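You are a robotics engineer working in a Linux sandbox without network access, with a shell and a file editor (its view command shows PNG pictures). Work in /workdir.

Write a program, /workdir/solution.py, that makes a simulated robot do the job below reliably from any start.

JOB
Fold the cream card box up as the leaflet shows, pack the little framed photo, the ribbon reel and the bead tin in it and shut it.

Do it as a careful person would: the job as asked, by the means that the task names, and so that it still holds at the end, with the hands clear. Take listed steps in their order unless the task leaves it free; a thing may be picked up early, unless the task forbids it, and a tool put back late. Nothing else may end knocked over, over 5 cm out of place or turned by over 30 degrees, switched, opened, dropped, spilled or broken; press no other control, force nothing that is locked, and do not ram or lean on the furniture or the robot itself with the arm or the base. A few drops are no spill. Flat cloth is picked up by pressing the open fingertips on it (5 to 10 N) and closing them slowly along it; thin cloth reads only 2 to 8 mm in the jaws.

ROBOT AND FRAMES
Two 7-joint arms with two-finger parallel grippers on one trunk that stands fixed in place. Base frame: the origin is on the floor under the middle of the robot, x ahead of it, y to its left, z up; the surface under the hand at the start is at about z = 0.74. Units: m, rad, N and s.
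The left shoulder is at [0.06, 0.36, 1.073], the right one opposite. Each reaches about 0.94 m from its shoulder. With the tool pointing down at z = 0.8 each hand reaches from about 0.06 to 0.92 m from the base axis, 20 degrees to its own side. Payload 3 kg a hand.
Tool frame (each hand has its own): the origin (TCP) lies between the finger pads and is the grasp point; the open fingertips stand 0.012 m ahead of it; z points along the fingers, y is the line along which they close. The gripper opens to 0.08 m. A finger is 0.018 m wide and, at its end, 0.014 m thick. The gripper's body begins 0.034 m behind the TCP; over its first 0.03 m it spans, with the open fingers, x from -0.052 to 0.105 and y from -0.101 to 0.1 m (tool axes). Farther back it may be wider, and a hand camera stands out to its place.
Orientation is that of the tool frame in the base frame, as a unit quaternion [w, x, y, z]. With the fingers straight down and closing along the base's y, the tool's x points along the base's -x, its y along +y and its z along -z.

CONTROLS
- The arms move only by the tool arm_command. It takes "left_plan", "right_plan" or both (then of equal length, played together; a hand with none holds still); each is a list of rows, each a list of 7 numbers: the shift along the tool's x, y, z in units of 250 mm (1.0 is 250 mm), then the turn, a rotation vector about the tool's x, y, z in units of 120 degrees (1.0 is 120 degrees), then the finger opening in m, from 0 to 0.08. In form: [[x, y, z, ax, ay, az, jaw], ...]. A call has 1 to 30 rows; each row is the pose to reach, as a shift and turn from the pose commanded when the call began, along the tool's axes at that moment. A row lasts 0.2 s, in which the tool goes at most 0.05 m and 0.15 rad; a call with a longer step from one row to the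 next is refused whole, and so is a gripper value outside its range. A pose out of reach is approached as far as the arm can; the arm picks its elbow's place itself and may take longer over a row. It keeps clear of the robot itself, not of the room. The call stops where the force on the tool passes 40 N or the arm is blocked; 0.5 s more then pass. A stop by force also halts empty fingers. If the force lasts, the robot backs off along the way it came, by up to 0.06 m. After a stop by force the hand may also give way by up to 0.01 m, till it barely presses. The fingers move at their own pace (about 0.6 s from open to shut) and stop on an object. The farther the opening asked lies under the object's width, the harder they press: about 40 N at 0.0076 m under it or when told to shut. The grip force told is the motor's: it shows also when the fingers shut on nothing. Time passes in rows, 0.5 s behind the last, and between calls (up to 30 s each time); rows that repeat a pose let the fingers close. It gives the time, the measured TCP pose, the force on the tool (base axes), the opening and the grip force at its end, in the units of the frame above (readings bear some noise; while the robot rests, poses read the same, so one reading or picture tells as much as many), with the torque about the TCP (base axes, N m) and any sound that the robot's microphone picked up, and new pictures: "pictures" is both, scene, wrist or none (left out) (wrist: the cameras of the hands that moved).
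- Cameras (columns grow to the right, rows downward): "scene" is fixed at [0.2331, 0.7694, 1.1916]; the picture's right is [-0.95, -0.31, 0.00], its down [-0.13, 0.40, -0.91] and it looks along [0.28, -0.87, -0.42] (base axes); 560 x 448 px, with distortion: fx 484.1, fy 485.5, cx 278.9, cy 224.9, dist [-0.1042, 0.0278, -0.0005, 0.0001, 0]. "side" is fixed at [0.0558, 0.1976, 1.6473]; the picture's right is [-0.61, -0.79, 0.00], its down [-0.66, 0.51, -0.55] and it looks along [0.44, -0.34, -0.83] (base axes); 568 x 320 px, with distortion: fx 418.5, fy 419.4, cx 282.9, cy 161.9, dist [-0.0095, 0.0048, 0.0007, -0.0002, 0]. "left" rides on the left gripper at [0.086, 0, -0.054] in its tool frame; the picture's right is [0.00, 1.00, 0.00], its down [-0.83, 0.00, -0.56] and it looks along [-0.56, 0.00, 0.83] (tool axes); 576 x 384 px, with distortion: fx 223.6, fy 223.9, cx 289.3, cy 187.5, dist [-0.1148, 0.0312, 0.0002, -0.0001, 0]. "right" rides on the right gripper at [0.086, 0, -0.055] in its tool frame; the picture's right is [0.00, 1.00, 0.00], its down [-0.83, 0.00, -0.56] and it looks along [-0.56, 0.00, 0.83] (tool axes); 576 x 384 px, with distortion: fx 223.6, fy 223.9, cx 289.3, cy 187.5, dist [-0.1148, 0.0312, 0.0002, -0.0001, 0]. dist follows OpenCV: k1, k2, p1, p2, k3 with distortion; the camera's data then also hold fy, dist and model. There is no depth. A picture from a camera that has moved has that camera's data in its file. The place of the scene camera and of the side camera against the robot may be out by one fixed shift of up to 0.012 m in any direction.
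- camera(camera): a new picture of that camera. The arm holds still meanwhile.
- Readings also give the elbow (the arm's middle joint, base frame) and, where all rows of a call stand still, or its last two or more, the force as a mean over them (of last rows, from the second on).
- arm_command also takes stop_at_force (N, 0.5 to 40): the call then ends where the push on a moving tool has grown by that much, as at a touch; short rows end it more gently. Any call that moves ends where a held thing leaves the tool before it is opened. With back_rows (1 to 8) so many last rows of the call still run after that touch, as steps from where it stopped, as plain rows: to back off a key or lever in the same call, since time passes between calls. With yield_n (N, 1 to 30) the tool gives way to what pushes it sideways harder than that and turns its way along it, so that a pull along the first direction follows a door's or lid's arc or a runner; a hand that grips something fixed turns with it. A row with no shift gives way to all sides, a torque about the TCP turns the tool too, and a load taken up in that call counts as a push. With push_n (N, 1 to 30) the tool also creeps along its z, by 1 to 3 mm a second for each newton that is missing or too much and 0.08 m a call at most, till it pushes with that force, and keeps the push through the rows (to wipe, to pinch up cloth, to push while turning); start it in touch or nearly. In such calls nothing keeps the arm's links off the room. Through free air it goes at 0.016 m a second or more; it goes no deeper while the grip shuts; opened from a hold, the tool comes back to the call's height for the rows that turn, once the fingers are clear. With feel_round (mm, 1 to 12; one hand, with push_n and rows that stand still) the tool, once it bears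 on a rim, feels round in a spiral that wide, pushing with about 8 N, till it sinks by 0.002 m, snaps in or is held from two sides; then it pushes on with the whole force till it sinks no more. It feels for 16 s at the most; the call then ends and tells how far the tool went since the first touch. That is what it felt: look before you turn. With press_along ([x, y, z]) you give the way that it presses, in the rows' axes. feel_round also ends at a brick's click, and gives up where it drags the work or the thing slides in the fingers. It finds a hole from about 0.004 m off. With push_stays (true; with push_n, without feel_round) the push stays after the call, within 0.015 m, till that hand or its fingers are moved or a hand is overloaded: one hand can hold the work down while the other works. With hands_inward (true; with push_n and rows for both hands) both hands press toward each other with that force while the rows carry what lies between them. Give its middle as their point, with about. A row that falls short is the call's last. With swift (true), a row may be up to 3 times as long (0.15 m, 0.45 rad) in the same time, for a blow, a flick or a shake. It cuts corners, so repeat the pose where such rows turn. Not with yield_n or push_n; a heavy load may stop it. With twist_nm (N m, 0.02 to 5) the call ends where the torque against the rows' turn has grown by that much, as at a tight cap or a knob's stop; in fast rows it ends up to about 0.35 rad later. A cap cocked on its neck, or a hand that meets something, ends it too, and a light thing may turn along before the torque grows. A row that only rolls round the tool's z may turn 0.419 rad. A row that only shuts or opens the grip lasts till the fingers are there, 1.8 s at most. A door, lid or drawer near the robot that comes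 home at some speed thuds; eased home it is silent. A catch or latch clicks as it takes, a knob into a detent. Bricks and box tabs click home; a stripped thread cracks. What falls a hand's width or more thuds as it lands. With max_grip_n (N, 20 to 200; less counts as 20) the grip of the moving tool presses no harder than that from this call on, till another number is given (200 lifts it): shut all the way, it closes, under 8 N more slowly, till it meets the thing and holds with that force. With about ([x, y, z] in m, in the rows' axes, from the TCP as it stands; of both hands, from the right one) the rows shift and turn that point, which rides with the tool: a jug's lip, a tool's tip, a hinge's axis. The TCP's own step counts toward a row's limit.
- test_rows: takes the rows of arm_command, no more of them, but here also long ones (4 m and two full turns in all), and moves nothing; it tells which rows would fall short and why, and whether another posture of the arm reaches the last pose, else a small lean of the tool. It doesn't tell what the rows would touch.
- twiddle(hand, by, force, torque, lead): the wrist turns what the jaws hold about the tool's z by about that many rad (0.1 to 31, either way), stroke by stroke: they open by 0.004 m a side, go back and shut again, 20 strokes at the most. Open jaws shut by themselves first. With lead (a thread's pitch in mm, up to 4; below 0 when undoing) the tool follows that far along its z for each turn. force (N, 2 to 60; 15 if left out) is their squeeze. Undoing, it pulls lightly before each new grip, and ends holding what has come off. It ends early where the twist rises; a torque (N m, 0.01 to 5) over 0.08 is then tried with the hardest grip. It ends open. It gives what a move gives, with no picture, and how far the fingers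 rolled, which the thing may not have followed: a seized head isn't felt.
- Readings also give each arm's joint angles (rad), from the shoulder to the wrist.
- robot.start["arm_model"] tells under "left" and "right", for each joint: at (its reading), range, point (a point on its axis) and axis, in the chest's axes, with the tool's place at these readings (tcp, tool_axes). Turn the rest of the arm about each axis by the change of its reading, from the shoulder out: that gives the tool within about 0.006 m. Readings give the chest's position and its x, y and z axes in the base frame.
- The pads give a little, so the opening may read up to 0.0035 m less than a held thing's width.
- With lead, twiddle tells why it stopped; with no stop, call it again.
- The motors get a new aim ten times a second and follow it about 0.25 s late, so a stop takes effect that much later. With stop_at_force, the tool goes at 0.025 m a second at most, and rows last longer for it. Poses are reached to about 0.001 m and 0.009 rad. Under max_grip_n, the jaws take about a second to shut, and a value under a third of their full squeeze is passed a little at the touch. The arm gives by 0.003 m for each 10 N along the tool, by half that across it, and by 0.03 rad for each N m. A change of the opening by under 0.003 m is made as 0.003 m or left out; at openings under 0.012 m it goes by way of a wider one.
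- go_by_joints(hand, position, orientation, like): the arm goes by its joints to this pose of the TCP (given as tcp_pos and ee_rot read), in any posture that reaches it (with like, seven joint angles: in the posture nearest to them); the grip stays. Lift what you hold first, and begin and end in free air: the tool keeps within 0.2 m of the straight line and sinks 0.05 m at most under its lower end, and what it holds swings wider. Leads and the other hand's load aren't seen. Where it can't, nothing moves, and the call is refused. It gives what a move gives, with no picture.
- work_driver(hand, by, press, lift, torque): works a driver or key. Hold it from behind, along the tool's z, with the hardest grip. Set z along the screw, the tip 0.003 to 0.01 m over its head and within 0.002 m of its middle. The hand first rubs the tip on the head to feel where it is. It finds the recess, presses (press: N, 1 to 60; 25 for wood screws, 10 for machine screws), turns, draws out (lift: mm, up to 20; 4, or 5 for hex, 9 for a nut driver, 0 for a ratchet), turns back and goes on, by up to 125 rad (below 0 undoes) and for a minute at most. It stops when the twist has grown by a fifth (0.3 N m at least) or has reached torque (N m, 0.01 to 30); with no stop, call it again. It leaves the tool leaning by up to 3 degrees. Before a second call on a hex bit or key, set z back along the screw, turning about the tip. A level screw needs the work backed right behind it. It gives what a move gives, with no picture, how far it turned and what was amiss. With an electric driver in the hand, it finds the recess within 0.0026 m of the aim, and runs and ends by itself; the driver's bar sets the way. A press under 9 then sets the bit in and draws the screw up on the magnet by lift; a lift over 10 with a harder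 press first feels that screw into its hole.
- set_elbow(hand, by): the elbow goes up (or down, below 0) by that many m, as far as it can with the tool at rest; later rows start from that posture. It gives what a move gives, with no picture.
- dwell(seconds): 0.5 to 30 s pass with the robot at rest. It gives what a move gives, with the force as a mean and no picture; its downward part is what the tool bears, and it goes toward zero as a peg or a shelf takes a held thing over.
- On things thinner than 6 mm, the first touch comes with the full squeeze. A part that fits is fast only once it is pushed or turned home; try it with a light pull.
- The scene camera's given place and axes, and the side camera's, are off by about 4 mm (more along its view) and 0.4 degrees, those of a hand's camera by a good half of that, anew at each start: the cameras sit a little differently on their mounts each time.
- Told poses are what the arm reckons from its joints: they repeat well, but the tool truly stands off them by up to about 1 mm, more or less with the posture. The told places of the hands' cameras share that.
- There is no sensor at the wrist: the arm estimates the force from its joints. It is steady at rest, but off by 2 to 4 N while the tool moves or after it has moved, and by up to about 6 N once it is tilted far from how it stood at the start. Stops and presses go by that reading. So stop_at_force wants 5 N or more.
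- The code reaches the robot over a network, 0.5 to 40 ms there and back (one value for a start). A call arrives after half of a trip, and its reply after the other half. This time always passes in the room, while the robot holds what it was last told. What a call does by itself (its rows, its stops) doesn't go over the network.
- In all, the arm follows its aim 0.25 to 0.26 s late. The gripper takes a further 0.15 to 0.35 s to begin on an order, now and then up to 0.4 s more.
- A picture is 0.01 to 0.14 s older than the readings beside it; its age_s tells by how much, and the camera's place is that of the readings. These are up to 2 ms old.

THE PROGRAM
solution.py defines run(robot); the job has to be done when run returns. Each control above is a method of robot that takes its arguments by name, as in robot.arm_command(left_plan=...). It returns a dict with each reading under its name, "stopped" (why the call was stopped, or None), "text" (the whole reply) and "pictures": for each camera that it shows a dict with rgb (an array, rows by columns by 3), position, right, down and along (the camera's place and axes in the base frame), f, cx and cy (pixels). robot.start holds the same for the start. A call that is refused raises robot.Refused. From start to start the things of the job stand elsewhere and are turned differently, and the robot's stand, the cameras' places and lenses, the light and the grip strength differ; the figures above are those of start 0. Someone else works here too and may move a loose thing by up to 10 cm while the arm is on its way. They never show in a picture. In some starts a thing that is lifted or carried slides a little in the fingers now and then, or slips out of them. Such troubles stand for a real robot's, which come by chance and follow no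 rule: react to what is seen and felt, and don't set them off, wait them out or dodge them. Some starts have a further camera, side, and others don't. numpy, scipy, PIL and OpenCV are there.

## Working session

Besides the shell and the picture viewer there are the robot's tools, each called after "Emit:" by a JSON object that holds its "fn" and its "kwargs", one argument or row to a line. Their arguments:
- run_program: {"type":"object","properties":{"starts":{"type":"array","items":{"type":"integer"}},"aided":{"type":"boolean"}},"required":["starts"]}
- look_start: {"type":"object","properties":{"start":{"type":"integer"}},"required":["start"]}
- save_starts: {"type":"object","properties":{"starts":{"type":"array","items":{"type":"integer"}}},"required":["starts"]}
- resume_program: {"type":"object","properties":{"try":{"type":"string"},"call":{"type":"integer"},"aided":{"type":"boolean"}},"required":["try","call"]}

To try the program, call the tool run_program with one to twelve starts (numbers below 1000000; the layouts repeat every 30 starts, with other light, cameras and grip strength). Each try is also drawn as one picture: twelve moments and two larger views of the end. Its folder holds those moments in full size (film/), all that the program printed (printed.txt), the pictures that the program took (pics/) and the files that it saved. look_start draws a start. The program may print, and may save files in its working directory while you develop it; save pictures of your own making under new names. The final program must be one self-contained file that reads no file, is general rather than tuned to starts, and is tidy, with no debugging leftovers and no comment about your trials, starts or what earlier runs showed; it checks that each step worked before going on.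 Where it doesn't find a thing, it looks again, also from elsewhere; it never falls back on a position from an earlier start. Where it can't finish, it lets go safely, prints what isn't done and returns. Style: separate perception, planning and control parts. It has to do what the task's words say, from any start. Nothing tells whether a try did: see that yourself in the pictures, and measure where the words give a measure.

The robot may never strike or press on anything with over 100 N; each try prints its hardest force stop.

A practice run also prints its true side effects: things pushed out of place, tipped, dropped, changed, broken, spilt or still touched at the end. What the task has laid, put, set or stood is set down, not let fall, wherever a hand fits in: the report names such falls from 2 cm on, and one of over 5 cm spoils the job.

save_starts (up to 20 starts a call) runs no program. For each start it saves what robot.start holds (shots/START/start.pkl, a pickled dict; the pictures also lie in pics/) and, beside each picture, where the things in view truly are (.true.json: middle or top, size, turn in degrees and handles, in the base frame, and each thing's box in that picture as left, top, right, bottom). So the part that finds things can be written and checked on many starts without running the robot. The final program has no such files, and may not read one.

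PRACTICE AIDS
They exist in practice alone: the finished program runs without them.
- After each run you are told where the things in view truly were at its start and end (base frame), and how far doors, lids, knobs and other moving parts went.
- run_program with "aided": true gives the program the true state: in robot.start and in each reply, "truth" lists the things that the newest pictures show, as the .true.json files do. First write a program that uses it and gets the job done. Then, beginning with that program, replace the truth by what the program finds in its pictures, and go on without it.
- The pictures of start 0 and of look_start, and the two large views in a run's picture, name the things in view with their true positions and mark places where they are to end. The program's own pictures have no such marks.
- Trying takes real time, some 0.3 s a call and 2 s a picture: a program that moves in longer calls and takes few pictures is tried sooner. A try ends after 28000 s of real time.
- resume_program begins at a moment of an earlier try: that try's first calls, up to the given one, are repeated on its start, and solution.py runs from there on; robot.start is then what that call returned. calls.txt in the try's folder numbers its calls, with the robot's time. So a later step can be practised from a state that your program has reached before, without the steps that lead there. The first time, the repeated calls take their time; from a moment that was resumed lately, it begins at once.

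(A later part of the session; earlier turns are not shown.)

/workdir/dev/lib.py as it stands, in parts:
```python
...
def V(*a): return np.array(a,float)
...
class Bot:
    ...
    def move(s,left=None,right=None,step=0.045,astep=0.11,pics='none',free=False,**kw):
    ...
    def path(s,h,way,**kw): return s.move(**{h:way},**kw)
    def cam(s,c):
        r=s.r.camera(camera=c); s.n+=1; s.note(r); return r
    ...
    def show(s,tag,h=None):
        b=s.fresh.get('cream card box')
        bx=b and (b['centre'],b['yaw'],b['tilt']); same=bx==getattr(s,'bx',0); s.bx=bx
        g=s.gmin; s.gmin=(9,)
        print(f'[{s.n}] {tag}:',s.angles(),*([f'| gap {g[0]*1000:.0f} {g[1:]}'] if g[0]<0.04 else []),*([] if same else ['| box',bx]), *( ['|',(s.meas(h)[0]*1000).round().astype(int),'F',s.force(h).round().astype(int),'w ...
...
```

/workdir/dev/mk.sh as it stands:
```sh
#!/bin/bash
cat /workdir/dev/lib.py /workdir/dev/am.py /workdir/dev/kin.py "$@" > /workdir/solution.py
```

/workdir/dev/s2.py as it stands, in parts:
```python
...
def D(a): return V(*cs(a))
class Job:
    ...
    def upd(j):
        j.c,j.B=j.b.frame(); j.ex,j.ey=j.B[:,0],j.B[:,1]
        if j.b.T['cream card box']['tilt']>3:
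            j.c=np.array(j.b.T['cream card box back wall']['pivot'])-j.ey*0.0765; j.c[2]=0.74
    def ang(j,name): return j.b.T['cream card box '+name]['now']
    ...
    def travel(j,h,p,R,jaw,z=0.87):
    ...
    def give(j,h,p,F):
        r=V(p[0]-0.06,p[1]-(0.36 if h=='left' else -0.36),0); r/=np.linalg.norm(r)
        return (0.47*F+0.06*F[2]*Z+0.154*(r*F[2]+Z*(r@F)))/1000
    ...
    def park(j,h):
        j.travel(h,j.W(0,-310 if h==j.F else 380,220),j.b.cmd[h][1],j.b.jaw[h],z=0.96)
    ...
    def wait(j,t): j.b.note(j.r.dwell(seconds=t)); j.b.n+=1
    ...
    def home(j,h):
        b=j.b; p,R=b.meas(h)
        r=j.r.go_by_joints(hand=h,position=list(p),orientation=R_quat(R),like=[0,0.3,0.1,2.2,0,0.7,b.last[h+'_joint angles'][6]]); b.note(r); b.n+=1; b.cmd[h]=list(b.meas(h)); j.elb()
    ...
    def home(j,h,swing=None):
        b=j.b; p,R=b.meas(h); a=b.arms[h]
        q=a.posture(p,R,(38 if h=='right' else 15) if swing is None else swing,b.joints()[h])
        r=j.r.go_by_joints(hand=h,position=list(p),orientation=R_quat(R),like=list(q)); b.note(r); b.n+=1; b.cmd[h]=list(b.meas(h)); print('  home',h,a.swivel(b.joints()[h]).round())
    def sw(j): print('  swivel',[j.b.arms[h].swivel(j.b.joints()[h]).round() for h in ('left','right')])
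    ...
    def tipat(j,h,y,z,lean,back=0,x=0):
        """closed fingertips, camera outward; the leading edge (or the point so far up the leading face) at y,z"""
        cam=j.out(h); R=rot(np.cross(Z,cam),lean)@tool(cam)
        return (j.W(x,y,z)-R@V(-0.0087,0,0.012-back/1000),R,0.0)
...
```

Emit:
{"fn": "resume_program", "kwargs": {
  "try": "055_start5",
  "call": 190,
  "aided": true
}}

```text
start 5: the program ran to its end; ended at 541 s after 29 calls; force stops 0; side effects: gb box front is still touched; gb box lid is still touched; picture: runs/060_start5/film.png
truly, at the start (base frame, m): cream card box middle [0.512, -0.013, 0.741], turned -177.0 degrees; little framed photo middle [0.645, 0.23, 0.748], turned -71.0 degrees; cream card box inside top [0.512, -0.014, 0.743], turned -177.0 degrees; ribbon reel middle [0.509, 0.235, 0.749], turned -103.0 degrees; bead tin middle [0.553, -0.365, 0.749], turned -85.0 degrees; cream card box lid middle [0.521, -0.206, 0.741], turned to 0.0 degrees (shut 90.0, open 0.0); cream card box right lid wing middle [0.422, -0.213, 0.741], turned to 0.0 degrees (shut 90.0, open 0.0); cream card box back wall middle [0.516, -0.112, 0.741], turned to -0.0 degrees (shut 90.0, open 0.0); cream card box lid flap middle [0.525, -0.295, 0.741], turned to 0.0 degrees (shut 90.0, open 0.0); cream card box right back ear middle [0.408, -0.117, 0.741], turned to 0.0 degrees (shut 90.0, open 0.0); cream card box left front ear middle [0.616, 0.094, 0.741], turned to -0.0 degrees (shut 90.0, open 0.0); cream card box inner wall middle [0.504, 0.138, 0.741], turned to 0.0 degrees (shut 90.0, open 0.0); cream card box left lid wing middle [0.62, -0.204, 0.741], turned to 0.0 degrees (shut 90.0, open 0.0); cream card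 box wall top middle [0.506, 0.112, 0.741], turned to -0.0 degrees (shut 90.0, open 0.0); cream card box front wall middle [0.507, 0.086, 0.741], turned to -0.0 degrees (shut 90.0, open 0.0); cream card box left back ear middle [0.625, -0.106, 0.741], turned to 0.0 degrees (shut 90.0, open 0.0)
truly, at the end (base frame, m): cream card box middle [0.507, -0.011, 0.741], turned -178.0 degrees; little framed photo middle [0.539, 0.009, 0.751], turned 1.0 degrees; cream card box inside top [0.507, -0.013, 0.743], turned -178.0 degrees; ribbon reel middle [0.484, -0.044, 0.752], turned -104.0 degrees; bead tin middle [0.47, 0.016, 0.752], turned -89.0 degrees; cream card box wall top middle [0.505, 0.062, 0.787], turned to 84.7 degrees (shut 90.0, open 0.0); cream card box front wall middle [0.505, 0.066, 0.764], turned to 89.4 degrees (shut 90.0, open 0.0); cream card box inner wall middle [0.505, 0.058, 0.765], turned to 94.4 degrees (shut 90.0, open 0.0); cream card box back wall middle [0.51, -0.093, 0.764], turned to 77.8 degrees (shut 90.0, open 0.0); cream card box left back ear middle [0.571, -0.083, 0.764], turned to 89.3 degrees (shut 90.0, open 0.0); cream card box right back ear middle [0.448, -0.086, 0.764], turned to 89.9 degrees (shut 90.0, open 0.0); cream card box lid middle [0.508, -0.044, 0.833], turned to 60.6 degrees (shut 90.0, open 0.0); cream card box lid flap middle [0.506, 0.025, 0.87], turned to 75.0 degrees (shut 90.0, open 0.0); cream card box left lid wing middle [0.589, -0.028, 0.822], turned to 94.3 degrees (shut 90.0, open 0.0); cream card box right lid wing middle [0.427, -0.033, 0.822], turned to 93.5 degrees (shut 90.0, open 0.0); cream card box left side middle [0.594, -0.009, 0.764], turned to 89.1 degrees (shut 90.0, open 0.0)
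truly, parts that move: cream card box lid turns from 90 (shut) to 0 (open) degrees: 0 at the start, -0.7 to 91.7 on the way, 60.6 at the end; cream card box right lid wing turns from 90 (shut) to 0 (open) degrees: 0 at the start, 0 to 93.7 on the way, 93.5 at the end; cream card box back wall turns from 90 (shut) to 0 (open) degrees: -0 at the start, -0 to 90.7 on the way, 77.8 at the end; cream card box lid flap turns from 90 (shut) to 0 (open) degrees: 0 at the start, 0 to 102.8 on the way, 75 at the end; cream card box right back ear turns from 90 (shut) to 0 (open) degrees: 0 at the start, 0 to 93.4 on the way, 89.9 at the end; cream card box left front ear turns from 90 (shut) to 0 (open) degrees: -0 at the start, -0 to -0 on the way, -0 at the end; cream card box inner wall turns from 90 (shut) to 0 (open) degrees: 0 at the start, 0 to 94.4 on the way, 94.4 at the end; cream card box left lid wing turns from 90 (shut) to 0 (open) degrees: 0 at the start, 0 to 94.4 on the way, 94.3 at the end
ox ([0.509, -0.009, 0.741], -178.0, 0) | [512 -96 790] F [-1 -6  0] w 0.0
[11] lean -15: Ls=89 RBe=93 LBe=93 F=91 T=85 I=94 B=91 L=56 Fl=74 Rw=94 Lw=94 | box ([0.508, -0.01, 0.741], -178.0, 0) | [512 -95 792] F [ 0 -4  0] w 0.0
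[12] lean -27: Ls=89 RBe=93 LBe=93 F=90 T=85 I=94 B=91 L=68 Fl=74 Rw=94 Lw=94 | box ([0.509, -0.01, 0.741], -178.0, 0) | [512 -94 794] F [-1 -5  0] w 0.0
[15] in: Rs=89 RBe=93 LBe=92 F=89 T=85 I=94 B=90 L=69 Fl=103 Rw=94 Lw=94 | gap 38 (17, 13) | box ([0.508, -0.011, 0.741], -178.0, 0) | [505  65 824] F [0 2 2] w 0.0
[16] 13: Ls=89 RBe=93 LBe=92 F=89 T=85 I=94 B=89 L=78 Fl=102 Rw=94 Lw=94 | gap 16 (17, 13) | box ([0.509, -0.011, 0.741], -178.0, 0) | [505  68 804] F [-1  2  2] w 0.0
[17] stop: Ls=89 RBe=93 LBe=92 F=89 T=85 I=94 B=91 L=77 Fl=97 Rw=94 Lw=94 | gap 30 (17, 13) | [504  82 780] F [0 1 2] w 0.0
   q off 18 [array([ 0.09,  0.19, -0.16,  0.01,  0.15, -0.17, -0.03])]
[18] -42: Ls=89 RBe=93 LBe=92 F=89 T=85 I=94 B=91 L=83 Fl=95 Rw=94 Lw=94 | gap 36 (17, 13) | [511 -92 796] F [-1 -2  3] w 0.0
   q off 19 [array([ 0.07,  0.25, -0.19,  0.  ,  0.21, -0.22,  0.  ])]
[19] -47: Ls=89 RBe=93 LBe=92 F=89 T=85 I=94 B=90 L=88 Fl=92 Rw=94 Lw=94 | gap 18 (14, 11) | [511 -91 796] F [ 1 -1  2] w 0.0
   q off 20 [array([ 0.04,  0.18, -0.13, -0.02,  0.17, -0.14,  0.02])]
[20] -50: Rs=89 RBe=93 LBe=92 F=89 T=85 I=94 B=90 L=90 Fl=90 Rw=94 Lw=94 | gap 5 (14, 11) | box ([0.508, -0.011, 0.741], -178.0, 0) | [511 -91 796] F [2 0 2] w 0.0
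   GAP 20 (np.float64(-0.0042276682350572276), 14, 11)
[21] -52: Rs=89 RBe=92 LBe=90 F=89 T=85 I=94 B=89 L=91 Fl=89 Rw=94 Lw=94 | gap -4 (14, 11) | [510 -92 797] F [1 0 1] w 0.0
  swivel [np.float64(41.0), np.float64(95.0)]
[23] -45: Rs=89 RBe=91 LBe=90 F=89 T=85 I=94 B=89 L=91 Fl=89 Rw=94 Lw=94 | gap 11 (14, 11) | [511 -94 796] F [0 0 0] w 0.0
[24] -30: Rs=89 RBe=91 LBe=90 F=89 T=85 I=94 B=90 L=88 Fl=92 Rw=94 Lw=94 | gap 36 (17, 13) | [511 -95 794] F [ 1 -2  0] w 0.0
   q off 25 [array([ 0.02, -0.15,  0.06, -0.02, -0.1 ,  0.17, -0.01])]
[25] -10: Ls=89 RBe=91 LBe=90 F=89 T=85 I=94 B=90 L=87 Fl=93 Rw=94 Lw=94 | [510 -97 791] F [-1 -2  0] w 0.0
   q off 26 [array([-0.  , -0.18,  0.08, -0.02, -0.11,  0.21,  0.  ])]
[26] K off: Ls=89 RBe=90 LBe=89 F=89 T=85 I=94 B=78 L=61 Fl=75 Rw=94 Lw=94 | box ([0.507, -0.011, 0.741], -178.0, 0)
[28] end: Ls=89 RBe=90 LBe=89 F=89 T=85 I=94 B=78 L=61 Fl=75 Rw=94 Lw=94
[29] end: Ls=89 RBe=90 LBe=89 F=89 T=85 I=94 B=78 L=61 Fl=75 Rw=94 Lw=94
  swivel [np.float64(41.0), np.float64(77.0)]
```

```bash
cd /workdir; cat >> dev/s2.py <<'E'
    def close1(j):
        b=j.b; j.upd(); F,K=j.F,j.Bk; B0=j.ang('back wall'); L0=j.ang('lid')
        j.travel(F,*j.tipat(F,-90,38,35)); b.path(F,[j.tipat(F,-78.5,38,35)],step=0.01,free=True); b.show('stop',F)
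        def on(B,r=170,gap=0,lean=35):
            q=V(76.5,1.5)+r*D(B)+(1.5+gap)*D(B-90); return j.tipat(K,*q,lean)
        if B0+L0<70:
            p,R,_=on(B0,gap=25); j.travel(K,p+j.ey*0.03,R,0.0,z=0.95); b.show('behind',K)
            b.path(K,[on(B0,gap=25)]+[on(a,lean=np.interp(a,[B0,88],[35,39])) for a in np.linspace(B0,88,10)]); b.show('lid up',K)
            b.path(K,[on(87,r,lean=39) for r in (120,70)]+[on(87,38,lean=35)]); b.show('down',K)
        else:
            j.travel(K,*j.tipat(K,170,31,33),z=0.98)
            b.path(K,[on(a,38,lean=33) for a in np.linspace(B0,87,5)],step=0.02); b.show('down',K)
        def pitch(ln):
            p,R,_=j.tipat(K,78,np.interp(ln,[0,5],[47,37]),ln,back=np.interp(ln,[0,5],[10,0])); return (p+j.give(K,p,-4*j.ey),R,0.0)
        b.path(K,[pitch(a) for a in (30,15,5,0,-10,-20,-27)]); b.show('leant',K)
    def close2(j,phi0=60):
        b=j.b; F,K=j.F,j.Bk
        def fl(o,phi,r=22,gap=0,n=0):
            q=V(76.5,46.7)+142.9*D(180-o)+r*D(180-o+phi)+(1.5+gap)*D(90-o+phi); p,R,_=j.tipat(F,*q,35); return (p+j.give(F,p,n*j.ey),R,0.0)
        def pitch(ln,n=3):
            p,R,_=j.tipat(K,78,47,ln,back=10); return (p+j.give(K,p,-n*j.ey),R,0.0)
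        b.path(K,[pitch(-27,1)])
        b.path(F,[j.tipat(F,-110,40,35),j.tipat(F,-110,95,35),fl(22,phi0,gap=12,r=25)],step=0.02); b.show('at',F)
        b.path(F,[fl(*a) for a in ((22,phi0),(22,75,22,0,1))],step=0.004); b.show('75',F)
        b.path(F,[fl(*a) for a in ((22,85,22,0,2),(22,93,22,0,3),(21,99,22,0,4))],step=0.004); b.show('in',F)
        b.move(**{F:[fl(o,99,n=4) for o in (17,13)],K:[pitch(o-49) for o in (17,13)]},step=0.004); b.show(13,F)
        b.path(F,[j.tipat(F,-95,66,35),j.tipat(F,-170,70,35)],step=0.02); b.show('away',F)
        for a in (-42,-47,-51): b.path(K,[pitch(a,2)],astep=0.05); b.show(a,K)
        j.wait(8); j.sw()
        p,R=b.cmd[K]; b.path(K,[(p+j.ey*0.004+Z*0.003,R),(p+j.ey*0.012+Z*0.03,R)],step=0.003); b.show('K off')
        j.wait(10); b.cam('side'); b.show('end'); j.wait(30); b.cam('side'); b.show('end')
E
cat > dev/e6.py <<'E'
def run(robot):
    j=Job(robot); b=j.b
    b.cam('side'); j.upd(); j.park(j.F); j.park(j.Bk); j.home(j.F,20); j.home(j.Bk,30)
    j.close1(); j.close2(); b.cam('scene'); b.show('end'); j.sw()
E
sh dev/mk.sh dev/s2.py dev/e6.py
```

```text
(no output)
```

Emit:
{"fn": "resume_program", "kwargs": {
  "try": "059_start5",
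  "call": 221,
  "aided": true
}}

```text
start 5: the program ran to its end; ended at 626 s after 26 calls; force stops 0; side effects: none; picture: runs/061_start5/film.png
truly, at the start (base frame, m): cream card box middle [0.512, -0.013, 0.741], turned -177.0 degrees; little framed photo middle [0.645, 0.23, 0.748], turned -71.0 degrees; cream card box inside top [0.512, -0.014, 0.743], turned -177.0 degrees; ribbon reel middle [0.509, 0.235, 0.749], turned -103.0 degrees; bead tin middle [0.553, -0.365, 0.749], turned -85.0 degrees; cream card box lid middle [0.521, -0.206, 0.741], turned to 0.0 degrees (shut 90.0, open 0.0); cream card box right lid wing middle [0.422, -0.213, 0.741], turned to 0.0 degrees (shut 90.0, open 0.0); cream card box back wall middle [0.516, -0.112, 0.741], turned to -0.0 degrees (shut 90.0, open 0.0); cream card box lid flap middle [0.525, -0.295, 0.741], turned to 0.0 degrees (shut 90.0, open 0.0); cream card box right back ear middle [0.408, -0.117, 0.741], turned to 0.0 degrees (shut 90.0, open 0.0); cream card box left front ear middle [0.616, 0.094, 0.741], turned to -0.0 degrees (shut 90.0, open 0.0); cream card box inner wall middle [0.504, 0.138, 0.741], turned to 0.0 degrees (shut 90.0, open 0.0); cream card box left lid wing middle [0.62, -0.204, 0.741], turned to 0.0 degrees (shut 90.0, open 0.0); cream card box wall top middle [0.506, 0.112, 0.741], turned to -0.0 degrees (shut 90.0, open 0.0); cream card box front wall middle [0.507, 0.086, 0.741], turned to -0.0 degrees (shut 90.0, open 0.0); cream card box left back ear middle [0.625, -0.106, 0.741], turned to 0.0 degrees (shut 90.0, open 0.0)
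truly, at the end (base frame, m): cream card box middle [0.508, 0.009, 0.741], turned -178.0 degrees; little framed photo middle [0.54, 0.028, 0.751], turned 2.0 degrees; ribbon reel middle [0.485, -0.026, 0.752], turned -104.0 degrees; bead tin middle [0.47, 0.035, 0.752], turned -88.0 degrees; cream card box back wall middle [0.51, -0.069, 0.764], turned to 87.0 degrees (shut 90.0, open 0.0); cream card box right back ear middle [0.449, -0.066, 0.764], turned to 90.3 degrees (shut 90.0, open 0.0); cream card box left back ear middle [0.571, -0.063, 0.764], turned to 90.2 degrees (shut 90.0, open 0.0); cream card box lid middle [0.508, 0.001, 0.791], turned to 89.4 degrees (shut 90.0, open 0.0); cream card box wall top middle [0.506, 0.082, 0.787], turned to 84.7 degrees (shut 90.0, open 0.0); cream card box front wall middle [0.505, 0.085, 0.764], turned to 89.4 degrees (shut 90.0, open 0.0); cream card box lid flap middle [0.506, 0.074, 0.777], turned to 89.2 degrees (shut 90.0, open 0.0); cream card box right lid wing middle [0.427, 0.003, 0.774], turned to 93.6 degrees (shut 90.0, open 0.0); cream card box left lid wing middle [0.589, 0.008, 0.774], turned to 94.3 degrees (shut 90.0, open 0.0); cream card box right side middle [0.421, 0.006, 0.764], turned to 88.9 degrees (shut 90.0, open 0.0); cream card box left side middle [0.595, 0.011, 0.764], turned to 88.9 degrees (shut 90.0, open 0.0); gift box leaflet middle [0.85, 0.009, 0.873], turned -90.0 degrees
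truly, parts that move: cream card box lid turns from 90 (shut) to 0 (open) degrees: 0 at the start, -0.7 to 89.4 on the way, 89.4 at the end; cream card box right lid wing turns from 90 (shut) to 0 (open) degrees: 0 at the start, 0 to 93.7 on the way, 93.6 at the end; cream card box back wall turns from 90 (shut) to 0 (open) degrees: -0 at the start, -0 to 90.6 on the way, 87 at the end; cream card box lid flap turns from 90 (shut) to 0 (open) degrees: 0 at the start, 0 to 122.9 on the way, 89.2 at the end; cream card box right back ear turns from 90 (shut) to 0 (open) degrees: 0 at the start, 0 to 92.7 on the way, 90.3 at the end; cream card box left front ear turns from 90 (shut) to 0 (open) degrees: -0 at the start, -0 to -0 on the way, -0 at the end; cream card box inner wall turns from 90 (shut) to 0 (open) degrees: 0 at the start, 0 to 94.4 on the way, 94.4 at the end; cream card box left lid wing turns from 90 (shut) to 0 (open) degrees: 0 at the start, 0 to 94.4 on the way, 94.3 at the end
  home left 19.0
  home right 29.0
[7] stop: Rs=89 Ls=89 RBe=93 LBe=92 F=89 T=85 I=94 B=51 L=43 Fl=60 Rw=94 Lw=94 | box ([0.506, 0.007, 0.741], -178.0, 0) | [502 100 782] F [0 1 2] w 0.0
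[9] down: Rs=89 Ls=89 RBe=93 LBe=92 F=89 T=85 I=94 B=87 L=44 Fl=60 Rw=94 Lw=94 | box ([0.507, 0.008, 0.741], -178.0, 0) | [511 -86 784] F [-1 -3 -1] w 0.0
   q off 10 [array([ 0.73,  0.41, -0.84,  0.06,  0.6 , -0.44, -0.29])]
[10] leant: Rs=89 Ls=89 RBe=93 LBe=92 F=90 T=85 I=94 B=91 L=68 Fl=60 Rw=94 Lw=94 | box ([0.508, 0.008, 0.741], -178.0, 0) | [511 -76 794] F [-1 -4  5] w 0.0
[12] at: Rs=89 Ls=89 RBe=93 LBe=92 F=89 T=85 I=94 B=91 L=69 Fl=60 Rw=94 Lw=94 | [504 106 840] F [0 0 2] w 0.0
[13] 75: Rs=89 Ls=89 RBe=93 LBe=92 F=89 T=85 I=94 B=90 L=69 Fl=71 Rw=94 Lw=94 | [504  92 829] F [ 0 -1  3] w 0.0
[14] in: Rs=89 Ls=89 RBe=93 LBe=92 F=89 T=85 I=94 B=89 L=70 Fl=101 Rw=94 Lw=94 | gap 39 (17, 13) | [505  84 822] F [-1  2  2] w 0.0
   q off 15 [array([ 0.  , -0.  ,  0.  ,  0.  ,  0.  , -0.01, -0.  ]), array([ 0.11,  0.21, -0.19,  0.01,  0.18, -0.19, -0.05])]
[15] 13: Rs=89 Ls=89 RBe=93 LBe=92 F=89 T=85 I=94 B=89 L=78 Fl=103 Rw=94 Lw=94 | gap 17 (17, 13) | [504  87 802] F [0 1 2] w 0.0
[16] away: Rs=89 Ls=89 RBe=93 LBe=92 F=89 T=85 I=94 B=90 L=78 Fl=96 Rw=94 Lw=94 | gap 36 (17, 13) | [500 192 815] F [-2  0  2] w 0.0
   q off 17 [array([ 0.09,  0.27, -0.21, -0.  ,  0.23, -0.24, -0.02])]
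[17] -42: Rs=89 Ls=89 RBe=93 LBe=92 F=89 T=85 I=94 B=90 L=85 Fl=94 Rw=94 Lw=94 | box ([0.508, 0.009, 0.741], -178.0, 0) | [510 -74 795] F [-4 -2  2] w 0.0
   q off 18 [array([ 0.07,  0.23, -0.17, -0.04,  0.22, -0.16,  0.02])]
[18] -47: Rs=89 Ls=89 RBe=93 LBe=92 F=89 T=85 I=94 B=89 L=88 Fl=91 Rw=94 Lw=94 | [510 -74 796] F [ 1 -1  0] w 0.0
   ! 19 right hand out of reach, approached as far as the arm can: row 2 (row 2: joint 1, 2 at its end (1 is at the shoulder); short by 0.001 m and 0.07 rad)
[19] -51: Rs=89 Ls=89 RBe=92 LBe=92 F=89 T=85 I=94 B=87 L=89 Fl=89 Rw=94 Lw=94 | gap 38 (17, 11) | [510 -76 796] F [0 0 0] w 0.0
  swivel [np.float64(34.0), np.float64(96.0)]
   q off 21 [array([-0.02, -0.23,  0.15,  0.01, -0.21,  0.2 , -0.02])]
[21] K off: Rs=89 Ls=89 RBe=90 LBe=90 F=89 T=85 I=94 B=87 L=89 Fl=89 Rw=94 Lw=94
[23] end: Rs=89 Ls=89 RBe=90 LBe=90 F=89 T=85 B=87 L=89 Fl=89 Rw=94 Lw=94
[25] end: Rs=89 Ls=89 RBe=90 LBe=90 F=89 T=85 B=87 L=89 Fl=89 Rw=94 Lw=94
[26] end: Rs=89 Ls=89 RBe=90 LBe=90 F=89 T=85 B=87 L=89 Fl=89 Rw=94 Lw=94
  swivel [np.float64(34.0), np.float64(80.0)]
```

```bash
cd /workdir; ls; ls dev; wc -l dev/*.py; cat dev/lib.py
```

```text
dev
out
pics
runs
shots
solution.py
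start0
am.py
common.py
e1.py
e2.py
e3.py
e4.py
e5.py
e6.py
kin.py
lib.py
mk.sh
mont.py
s1.py
s2.py
t1.py
t2.py
top.py
    1 dev/am.py
   16 dev/common.py
   33 dev/e1.py
   24 dev/e2.py
   17 dev/e3.py
   18 dev/e4.py
   15 dev/e5.py
    4 dev/e6.py
   44 dev/kin.py
  106 dev/lib.py
   16 dev/mont.py
  124 dev/s1.py
  374 dev/s2.py
   18 dev/t1.py
   10 dev/t2.py
   21 dev/top.py
  841 total
import numpy as np, cv2
from scipy.spatial.transform import Rotation as Rot
np.set_printoptions(precision=4,suppress=True,linewidth=200)
def quat_R(q): return Rot.from_quat([q[1],q[2],q[3],q[0]]).as_matrix()
def R_quat(R):
    q=Rot.from_matrix(R).as_quat(); return [q[3],q[0],q[1],q[2]]
def rot(axis,deg):
    a=np.array(axis,float); return Rot.from_rotvec(a/np.linalg.norm(a)*np.radians(deg)).as_matrix()
X,Y,Z=np.eye(3)
DOWN=np.diag([-1.,1.,-1.])
def V(*a): return np.array(a,float)
def tool(xdir,zdir=-Z):
    z=np.array(zdir,float); z/=np.linalg.norm(z); x=np.array(xdir,float); x=x-z*(x@z); x/=np.linalg.norm(x)
    return np.stack([x,np.cross(z,x),z],1)
SHORT={'right side':'Rs','left side':'Ls','right front ear':'RFe','left front ear':'LFe','right back ear':'RBe','left back ear':'LBe','front wall':'F','wall top':'T','inner wall':'I','back wall':'B','lid':'L','lid flap':'Fl','right lid wing':'Rw','left lid wing':'Lw'}
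class Bot:
    def __init__(s,robot):
        s.r=robot; s.last=robot.start; s.T={}; s.n=0
        s.cmd={h:[np.array(s.last[h+'_tcp_pos']),quat_R(s.last[h+'_ee_rot'])] for h in ('left','right')}
        s.jaw={h:min(0.08,max(0,s.last[h+'_width'])) for h in s.cmd}
        s.note(s.last)
        m=s.last.get('arm_model') or ARM_MODEL
        s.arms={h:Arm(m[h],np.array(s.last['chest position']),s.last['chest axes']) for h in s.cmd}; s.gmin=(9,)
    def joints(s): return {h:np.array(s.last[h+'_joint angles']) for h in s.cmd}
    def foresee(s,P,i,j):
        q=s.joints()
        for k in range(i,j):
            for h in P: q[h]=s.arms[h].ik(q[h],*P[h][k][:2])
            s.gmin=min(s.gmin,arm_gap(s.arms,q))
        return q
    def note(s,r):
        s.last={**s.last,**r}
        tr=r.get('truth')
        if isinstance(tr,dict): tr=tr.get('things')
        s.fresh={}
        for t in tr or []:
            s.T[t['name']]=t; s.fresh[t['name']]=t
    def meas(s,h): return np.array(s.last[h+'_tcp_pos']),quat_R(s.last[h+'_ee_rot'])
    def force(s,h): return np.array(s.last[h+'_contact_force'])
    def split(s,h,R):
        z=R[:,2]; ax=np.cross(-Z,z); n=np.linalg.norm(ax)
        t=ax/n*np.arctan2(n,-z[2]) if n>1e-9 else np.zeros(3)
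        x=Rot.from_rotvec(-t).apply(R[:,0]); sg=1 if h=='left' else -1
        az=(sg*np.arctan2(x[1],x[0])+np.radians(81))%(2*np.pi)-np.radians(81)
        return np.r_[t,sg*az]
    def join(s,q): return Rot.from_rotvec(q[:3]).as_matrix()@tool([np.cos(q[3]),np.sin(q[3]),0])
    def dense(s,h,way,step,astep):
        p0,R0=s.cmd[h]; j0=s.jaw[h]; out=[]
        for w in way:
            p=np.array(w[0],float); R=R0 if w[1] is None else w[1]; j=w[2] if len(w)>2 else j0
            q0,q=s.split(h,R0),s.split(h,R)
            n=int(max(np.linalg.norm(p-p0)/step,(np.linalg.norm((q-q0)[:3])*0.6+np.linalg.norm(q-q0)*0.75)/astep)-1e-6)+1
            for k in range(1,n+1): out.append((p0+(p-p0)*k/n,s.join(q0+(q-q0)*k/n),j))
            p0,R0,j0=p,R,j
        return out
    def move(s,left=None,right=None,step=0.045,astep=0.11,pics='none',free=False,**kw):
        P={h:s.dense(h,w,step,astep) for h,w in (('left',left),('right',right)) if w}
        n=max(len(v) for v in P.values())
        for h in P: P[h]+= [P[h][-1]]*(n-len(P[h]))
        i=0
        while i<n:
            j=min(n,i+30)
            for h in P:
                for k in range(i,j):
                    if np.linalg.norm(Rot.from_matrix(s.cmd[h][1].T@P[h][k][1]).as_rotvec())>2.0: j=min(j,k); break
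            a={}
            for h in P:
                p0,R0=s.cmd[h]
                a[h+'_plan']=[[float(v) for v in list(R0.T@(p-p0)/0.25)+list(Rot.from_matrix(R0.T@R).as_rotvec()/np.radians(120))+[jw]] for p,R,jw in P[h][i:j]]
            q=s.foresee(P,i,j)
            if s.gmin[0]<0.002: print('   GAP',s.n,s.gmin); assert s.gmin[0]>-0.025
            r=s.r.arm_command(**a,pictures=pics if j==n else 'none',**kw); s.n+=1
            s.note(r); s.gmin=min(s.gmin,arm_gap(s.arms,s.joints()))
            e=max(abs(q[h]-s.joints()[h]).max() for h in P)
            if e>0.15 and not r['stopped']: print('   q off',s.n,[(q[h]-s.joints()[h]).round(2) for h in P])
            for h in P:
                p,R,jw=P[h][j-1]; s.jaw[h]=jw
                pm,Rm=s.meas(h)
                if r['stopped'] or 'push_n' in kw or h+' hand out of reach' in r['text']:
                    s.cmd[h]=[pm,Rm]
                elif free:
                    e=np.linalg.norm(pm-p); k=max(0.4,1-0.0007/max(e,1e-6)) if j==n else 0
                    s.cmd[h]=[p+k*(pm-p),R@Rot.from_rotvec(0.3*Rot.from_matrix(R.T@Rm).as_rotvec()).as_matrix()]
                else: s.cmd[h]=[p,R]
            ex=[l for l in r['text'].split('\n') if not l.startswith(('left_','right_','chest','clock','left joints allow','right joints allow','stops so far'))]
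            if ex and not (r['stopped'] and 'changed by as much' in r['text'] and len(ex)==1): print('   !',s.n,' | '.join(ex).replace('the force on the tool changed by as much as was asked; the commanded pose now lies on the row\'s line, as far along as the tool got','touch')[:220])
            assert 'other arm' not in r['text'] and 'passed its limit' not in r['text']
            if r['stopped'] or any(np.linalg.norm(s.cmd[h][0]-P[h][j-1][0])>0.006 for h in P): break
            i=j
        return r
    def go(s,h,p,R=None,jaw=None,**kw):
        return s.move(**{h:[(p,R,s.jaw[h] if jaw is None else jaw)]},**kw)
    def path(s,h,way,**kw): return s.move(**{h:way},**kw)
    def cam(s,c):
        r=s.r.camera(camera=c); s.n+=1; s.note(r); return r
    def angles(s):
        return ' '.join(f"{v}={s.fresh['cream card box '+k]['now']:.0f}" for k,v in SHORT.items() if 'cream card box '+k in s.fresh and abs(s.fresh['cream card box '+k]['now'])>1.5)
    def show(s,tag,h=None):
        b=s.fresh.get('cream card box')
        bx=b and (b['centre'],b['yaw'],b['tilt']); same=bx==getattr(s,'bx',0); s.bx=bx
        g=s.gmin; s.gmin=(9,)
        print(f'[{s.n}] {tag}:',s.angles(),*([f'| gap {g[0]*1000:.0f} {g[1:]}'] if g[0]<0.04 else []),*([] if same else ['| box',bx]), *( ['|',(s.meas(h)[0]*1000).round().astype(int),'F',s.force(h).round().astype(int),'w',round(s.last[h+'_width']*1000,1)] if h else []))
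    def frame(s):
        b=s.T['cream card box']; c=np.array(b['centre']); c[2]=0.74
        yaw=b['yaw']
        return c,rot(Z,yaw)
```

```bash
cd /workdir; cat dev/kin.py; cat dev/mk.sh; cat dev/common.py; cat dev/mont.py
```

```text
class Arm:
    def __init__(s,model,chest,axes):
        A=np.array(axes).T; s.q0=np.array(model['at']); s.lim=np.array(model['range'])
        s.pt=np.array(model['point'])@A.T+chest; s.ax=np.array(model['axis'])@A.T; s.ax/=np.linalg.norm(s.ax,axis=1)[:,None]
        s.tcp=A@model['tcp']+chest; s.R=A@np.array(model['tool_axes']).T
        W=s.pt[5]; side=s.ax[5]; fwd=s.ax[4]*np.sign(s.ax[4]@(W-s.pt[3])); tz=s.R[:,2]
        ball=[(2,s.pt[2],.065),(3,s.pt[3],.07),(2,(s.pt[0]+s.pt[2])/2,.065)]
        ball+=[(4,W+side*y+fwd*z,r) for y,z,r in ((.082,0,.05),(.085,-.06,.04),(.08,-.11,.035),(.05,-.16,.04),(0,-.22,.06),(0,-.28,.06))]
        ball+=[(5,W,.052),(5,(W+s.tcp-tz*.207)/2-tz*.01,.047)]+[(5,s.tcp-tz*d,.046) for d in (.245,.207,.17)]
        ball+=[(6,s.tcp+s.R@V(*p),r) for p,r in (((0,0,-.13),.045),((.06,0,-.13),.028),((.088,0,-.055),.022),((-.035,0,-.066),.019))]
        ball+=[(6,s.tcp+s.R@V(0,y,z),.032) for y in (-.072,-.036,0,.036,.072) for z in (-.062,-.09)]
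        s.link=np.array([b[0] for b in ball]); s.ball=np.array([b[1] for b in ball]); s.rad=np.array([b[2] for b in ball])
    def fk(s,q):
        R=np.eye(3); t=np.zeros(3); Rs=[]; ts=[]
        for Q,p in zip(Rot.from_rotvec(s.ax*(q-s.q0)[:,None]).as_matrix(),s.pt):
            t=t+R@(p-Q@p); R=R@Q; Rs.append(R); ts.append(t)
        return np.array(Rs),np.array(ts)
    def balls(s,q):
        Rs,ts=s.fk(q); return np.einsum('nij,nj->ni',Rs[s.link],s.ball)+ts[s.link]
    def ik(s,q,p,R,n=3):
        q=np.array(q,float)
        for _ in range(n):
            Rs,ts=s.fk(q); c=Rs[6]@s.tcp+ts[6]; a=np.einsum('nij,nj->ni',Rs,s.ax); o=np.einsum('nij,nj->ni',Rs,s.pt)+ts
            J=np.r_[np.cross(a,c-o).T,a.T]; e=np.r_[p-c,Rot.from_matrix(R@(Rs[6]@s.R).T).as_rotvec()]
            q=q+J.T@np.linalg.solve(J@J.T+1e-5*np.eye(6),e)
        return q
def arm_gap(arms,q):
    a,b=arms['left'],arms['right']
    d=np.linalg.norm(a.balls(q['left'])[:,None]-b.balls(q['right'])[None],axis=2)-a.rad[:,None]-b.rad[None]
    i,k=np.unravel_index(d.argmin(),d.shape); return d.min(),int(i),int(k)
def _swivel(s,q):
    Rs,ts=s.fk(q); o=np.einsum('nij,nj->ni',Rs,s.pt)+ts; d=o[5]-o[0]; d/=np.linalg.norm(d); e=o[3]-o[0]
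    up=Z-d*d[2]; up/=np.linalg.norm(up); out=np.cross(up,d)*np.sign(s.pt[0][1])
    return np.degrees(np.arctan2(e@out,e@up))
def _posture(s,p,R,swing,q):
    """joint angles for the pose with the elbow swung outward by so many degrees"""
    for _ in range(60):
        Rs,ts=s.fk(q); c=Rs[6]@s.tcp+ts[6]; a=np.einsum('nij,nj->ni',Rs,s.ax); o=np.einsum('nij,nj->ni',Rs,s.pt)+ts
        n=np.linalg.svd(np.r_[np.cross(a,c-o).T,a.T])[2][-1]; e=swing-s.swivel(q)
        if abs(e)<0.5: break
        q=s.ik(q+n*np.clip(e/((s.swivel(q+n*1e-3)-s.swivel(q))/1e-3),-.15,.15),p,R)
    return q
Arm.swivel=_swivel; Arm.posture=_posture
#!/bin/bash
cat /workdir/dev/lib.py /workdir/dev/am.py /workdir/dev/kin.py "$@" > /workdir/solution.py
import json,glob,pickle,numpy as np,cv2
def truth(s):
    T={}
    for f in glob.glob(f'/workdir/shots/{s}/pics/*.true.json'):
        for t in json.load(open(f))['things']: T.setdefault(t['name'],t)
    return T
def loadpic(png):
    c=json.load(open(png[:-4]+'.json'))
    c={k:(np.array(v) if isinstance(v,list) else v) for k,v in c.items()}
    c['rgb']=cv2.imread(png)[:,:,::-1].copy()
    return c
def proj(c,P):
    d=P-c['position']; z=d@c['along']; x=d@c['right']/z; y=d@c['down']/z
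    k1,k2,p1,p2,k3=c['dist']; r2=x*x+y*y; g=1+k1*r2+k2*r2*r2
    xd=x*g+2*p1*x*y+p2*(r2+2*x*x); yd=y*g+p1*(r2+2*y*y)+2*p2*x*y
    return np.stack([c['f']*xd+c['cx'],c['fy']*yd+c['cy']],-1)
import sys, glob
from PIL import Image, ImageDraw
def mont(files, out, cols=3, w=None, labels=None):
    ims=[Image.open(f).convert('RGB') for f in files]
    if w: ims=[i.resize((w,int(i.height*w/i.width)),Image.LANCZOS) for i in ims]
    W=max(i.width for i in ims);H=max(i.height for i in ims)
    rows=(len(ims)+cols-1)//cols
    M=Image.new('RGB',(W*cols,H*rows))
    d=ImageDraw.Draw(M)
    for k,i in enumerate(ims):
        M.paste(i,((k%cols)*W,(k//cols)*H))
        d.text(((k%cols)*W+3,(k//cols)*H+3),labels[k] if labels else files[k][-28:],fill=(255,255,0))
    M.save(out)
if __name__=='__main__':
    out=sys.argv[1];cols=int(sys.argv[2]);w=int(sys.argv[3])
    mont(sys.argv[4:],out,cols,w or None)
```

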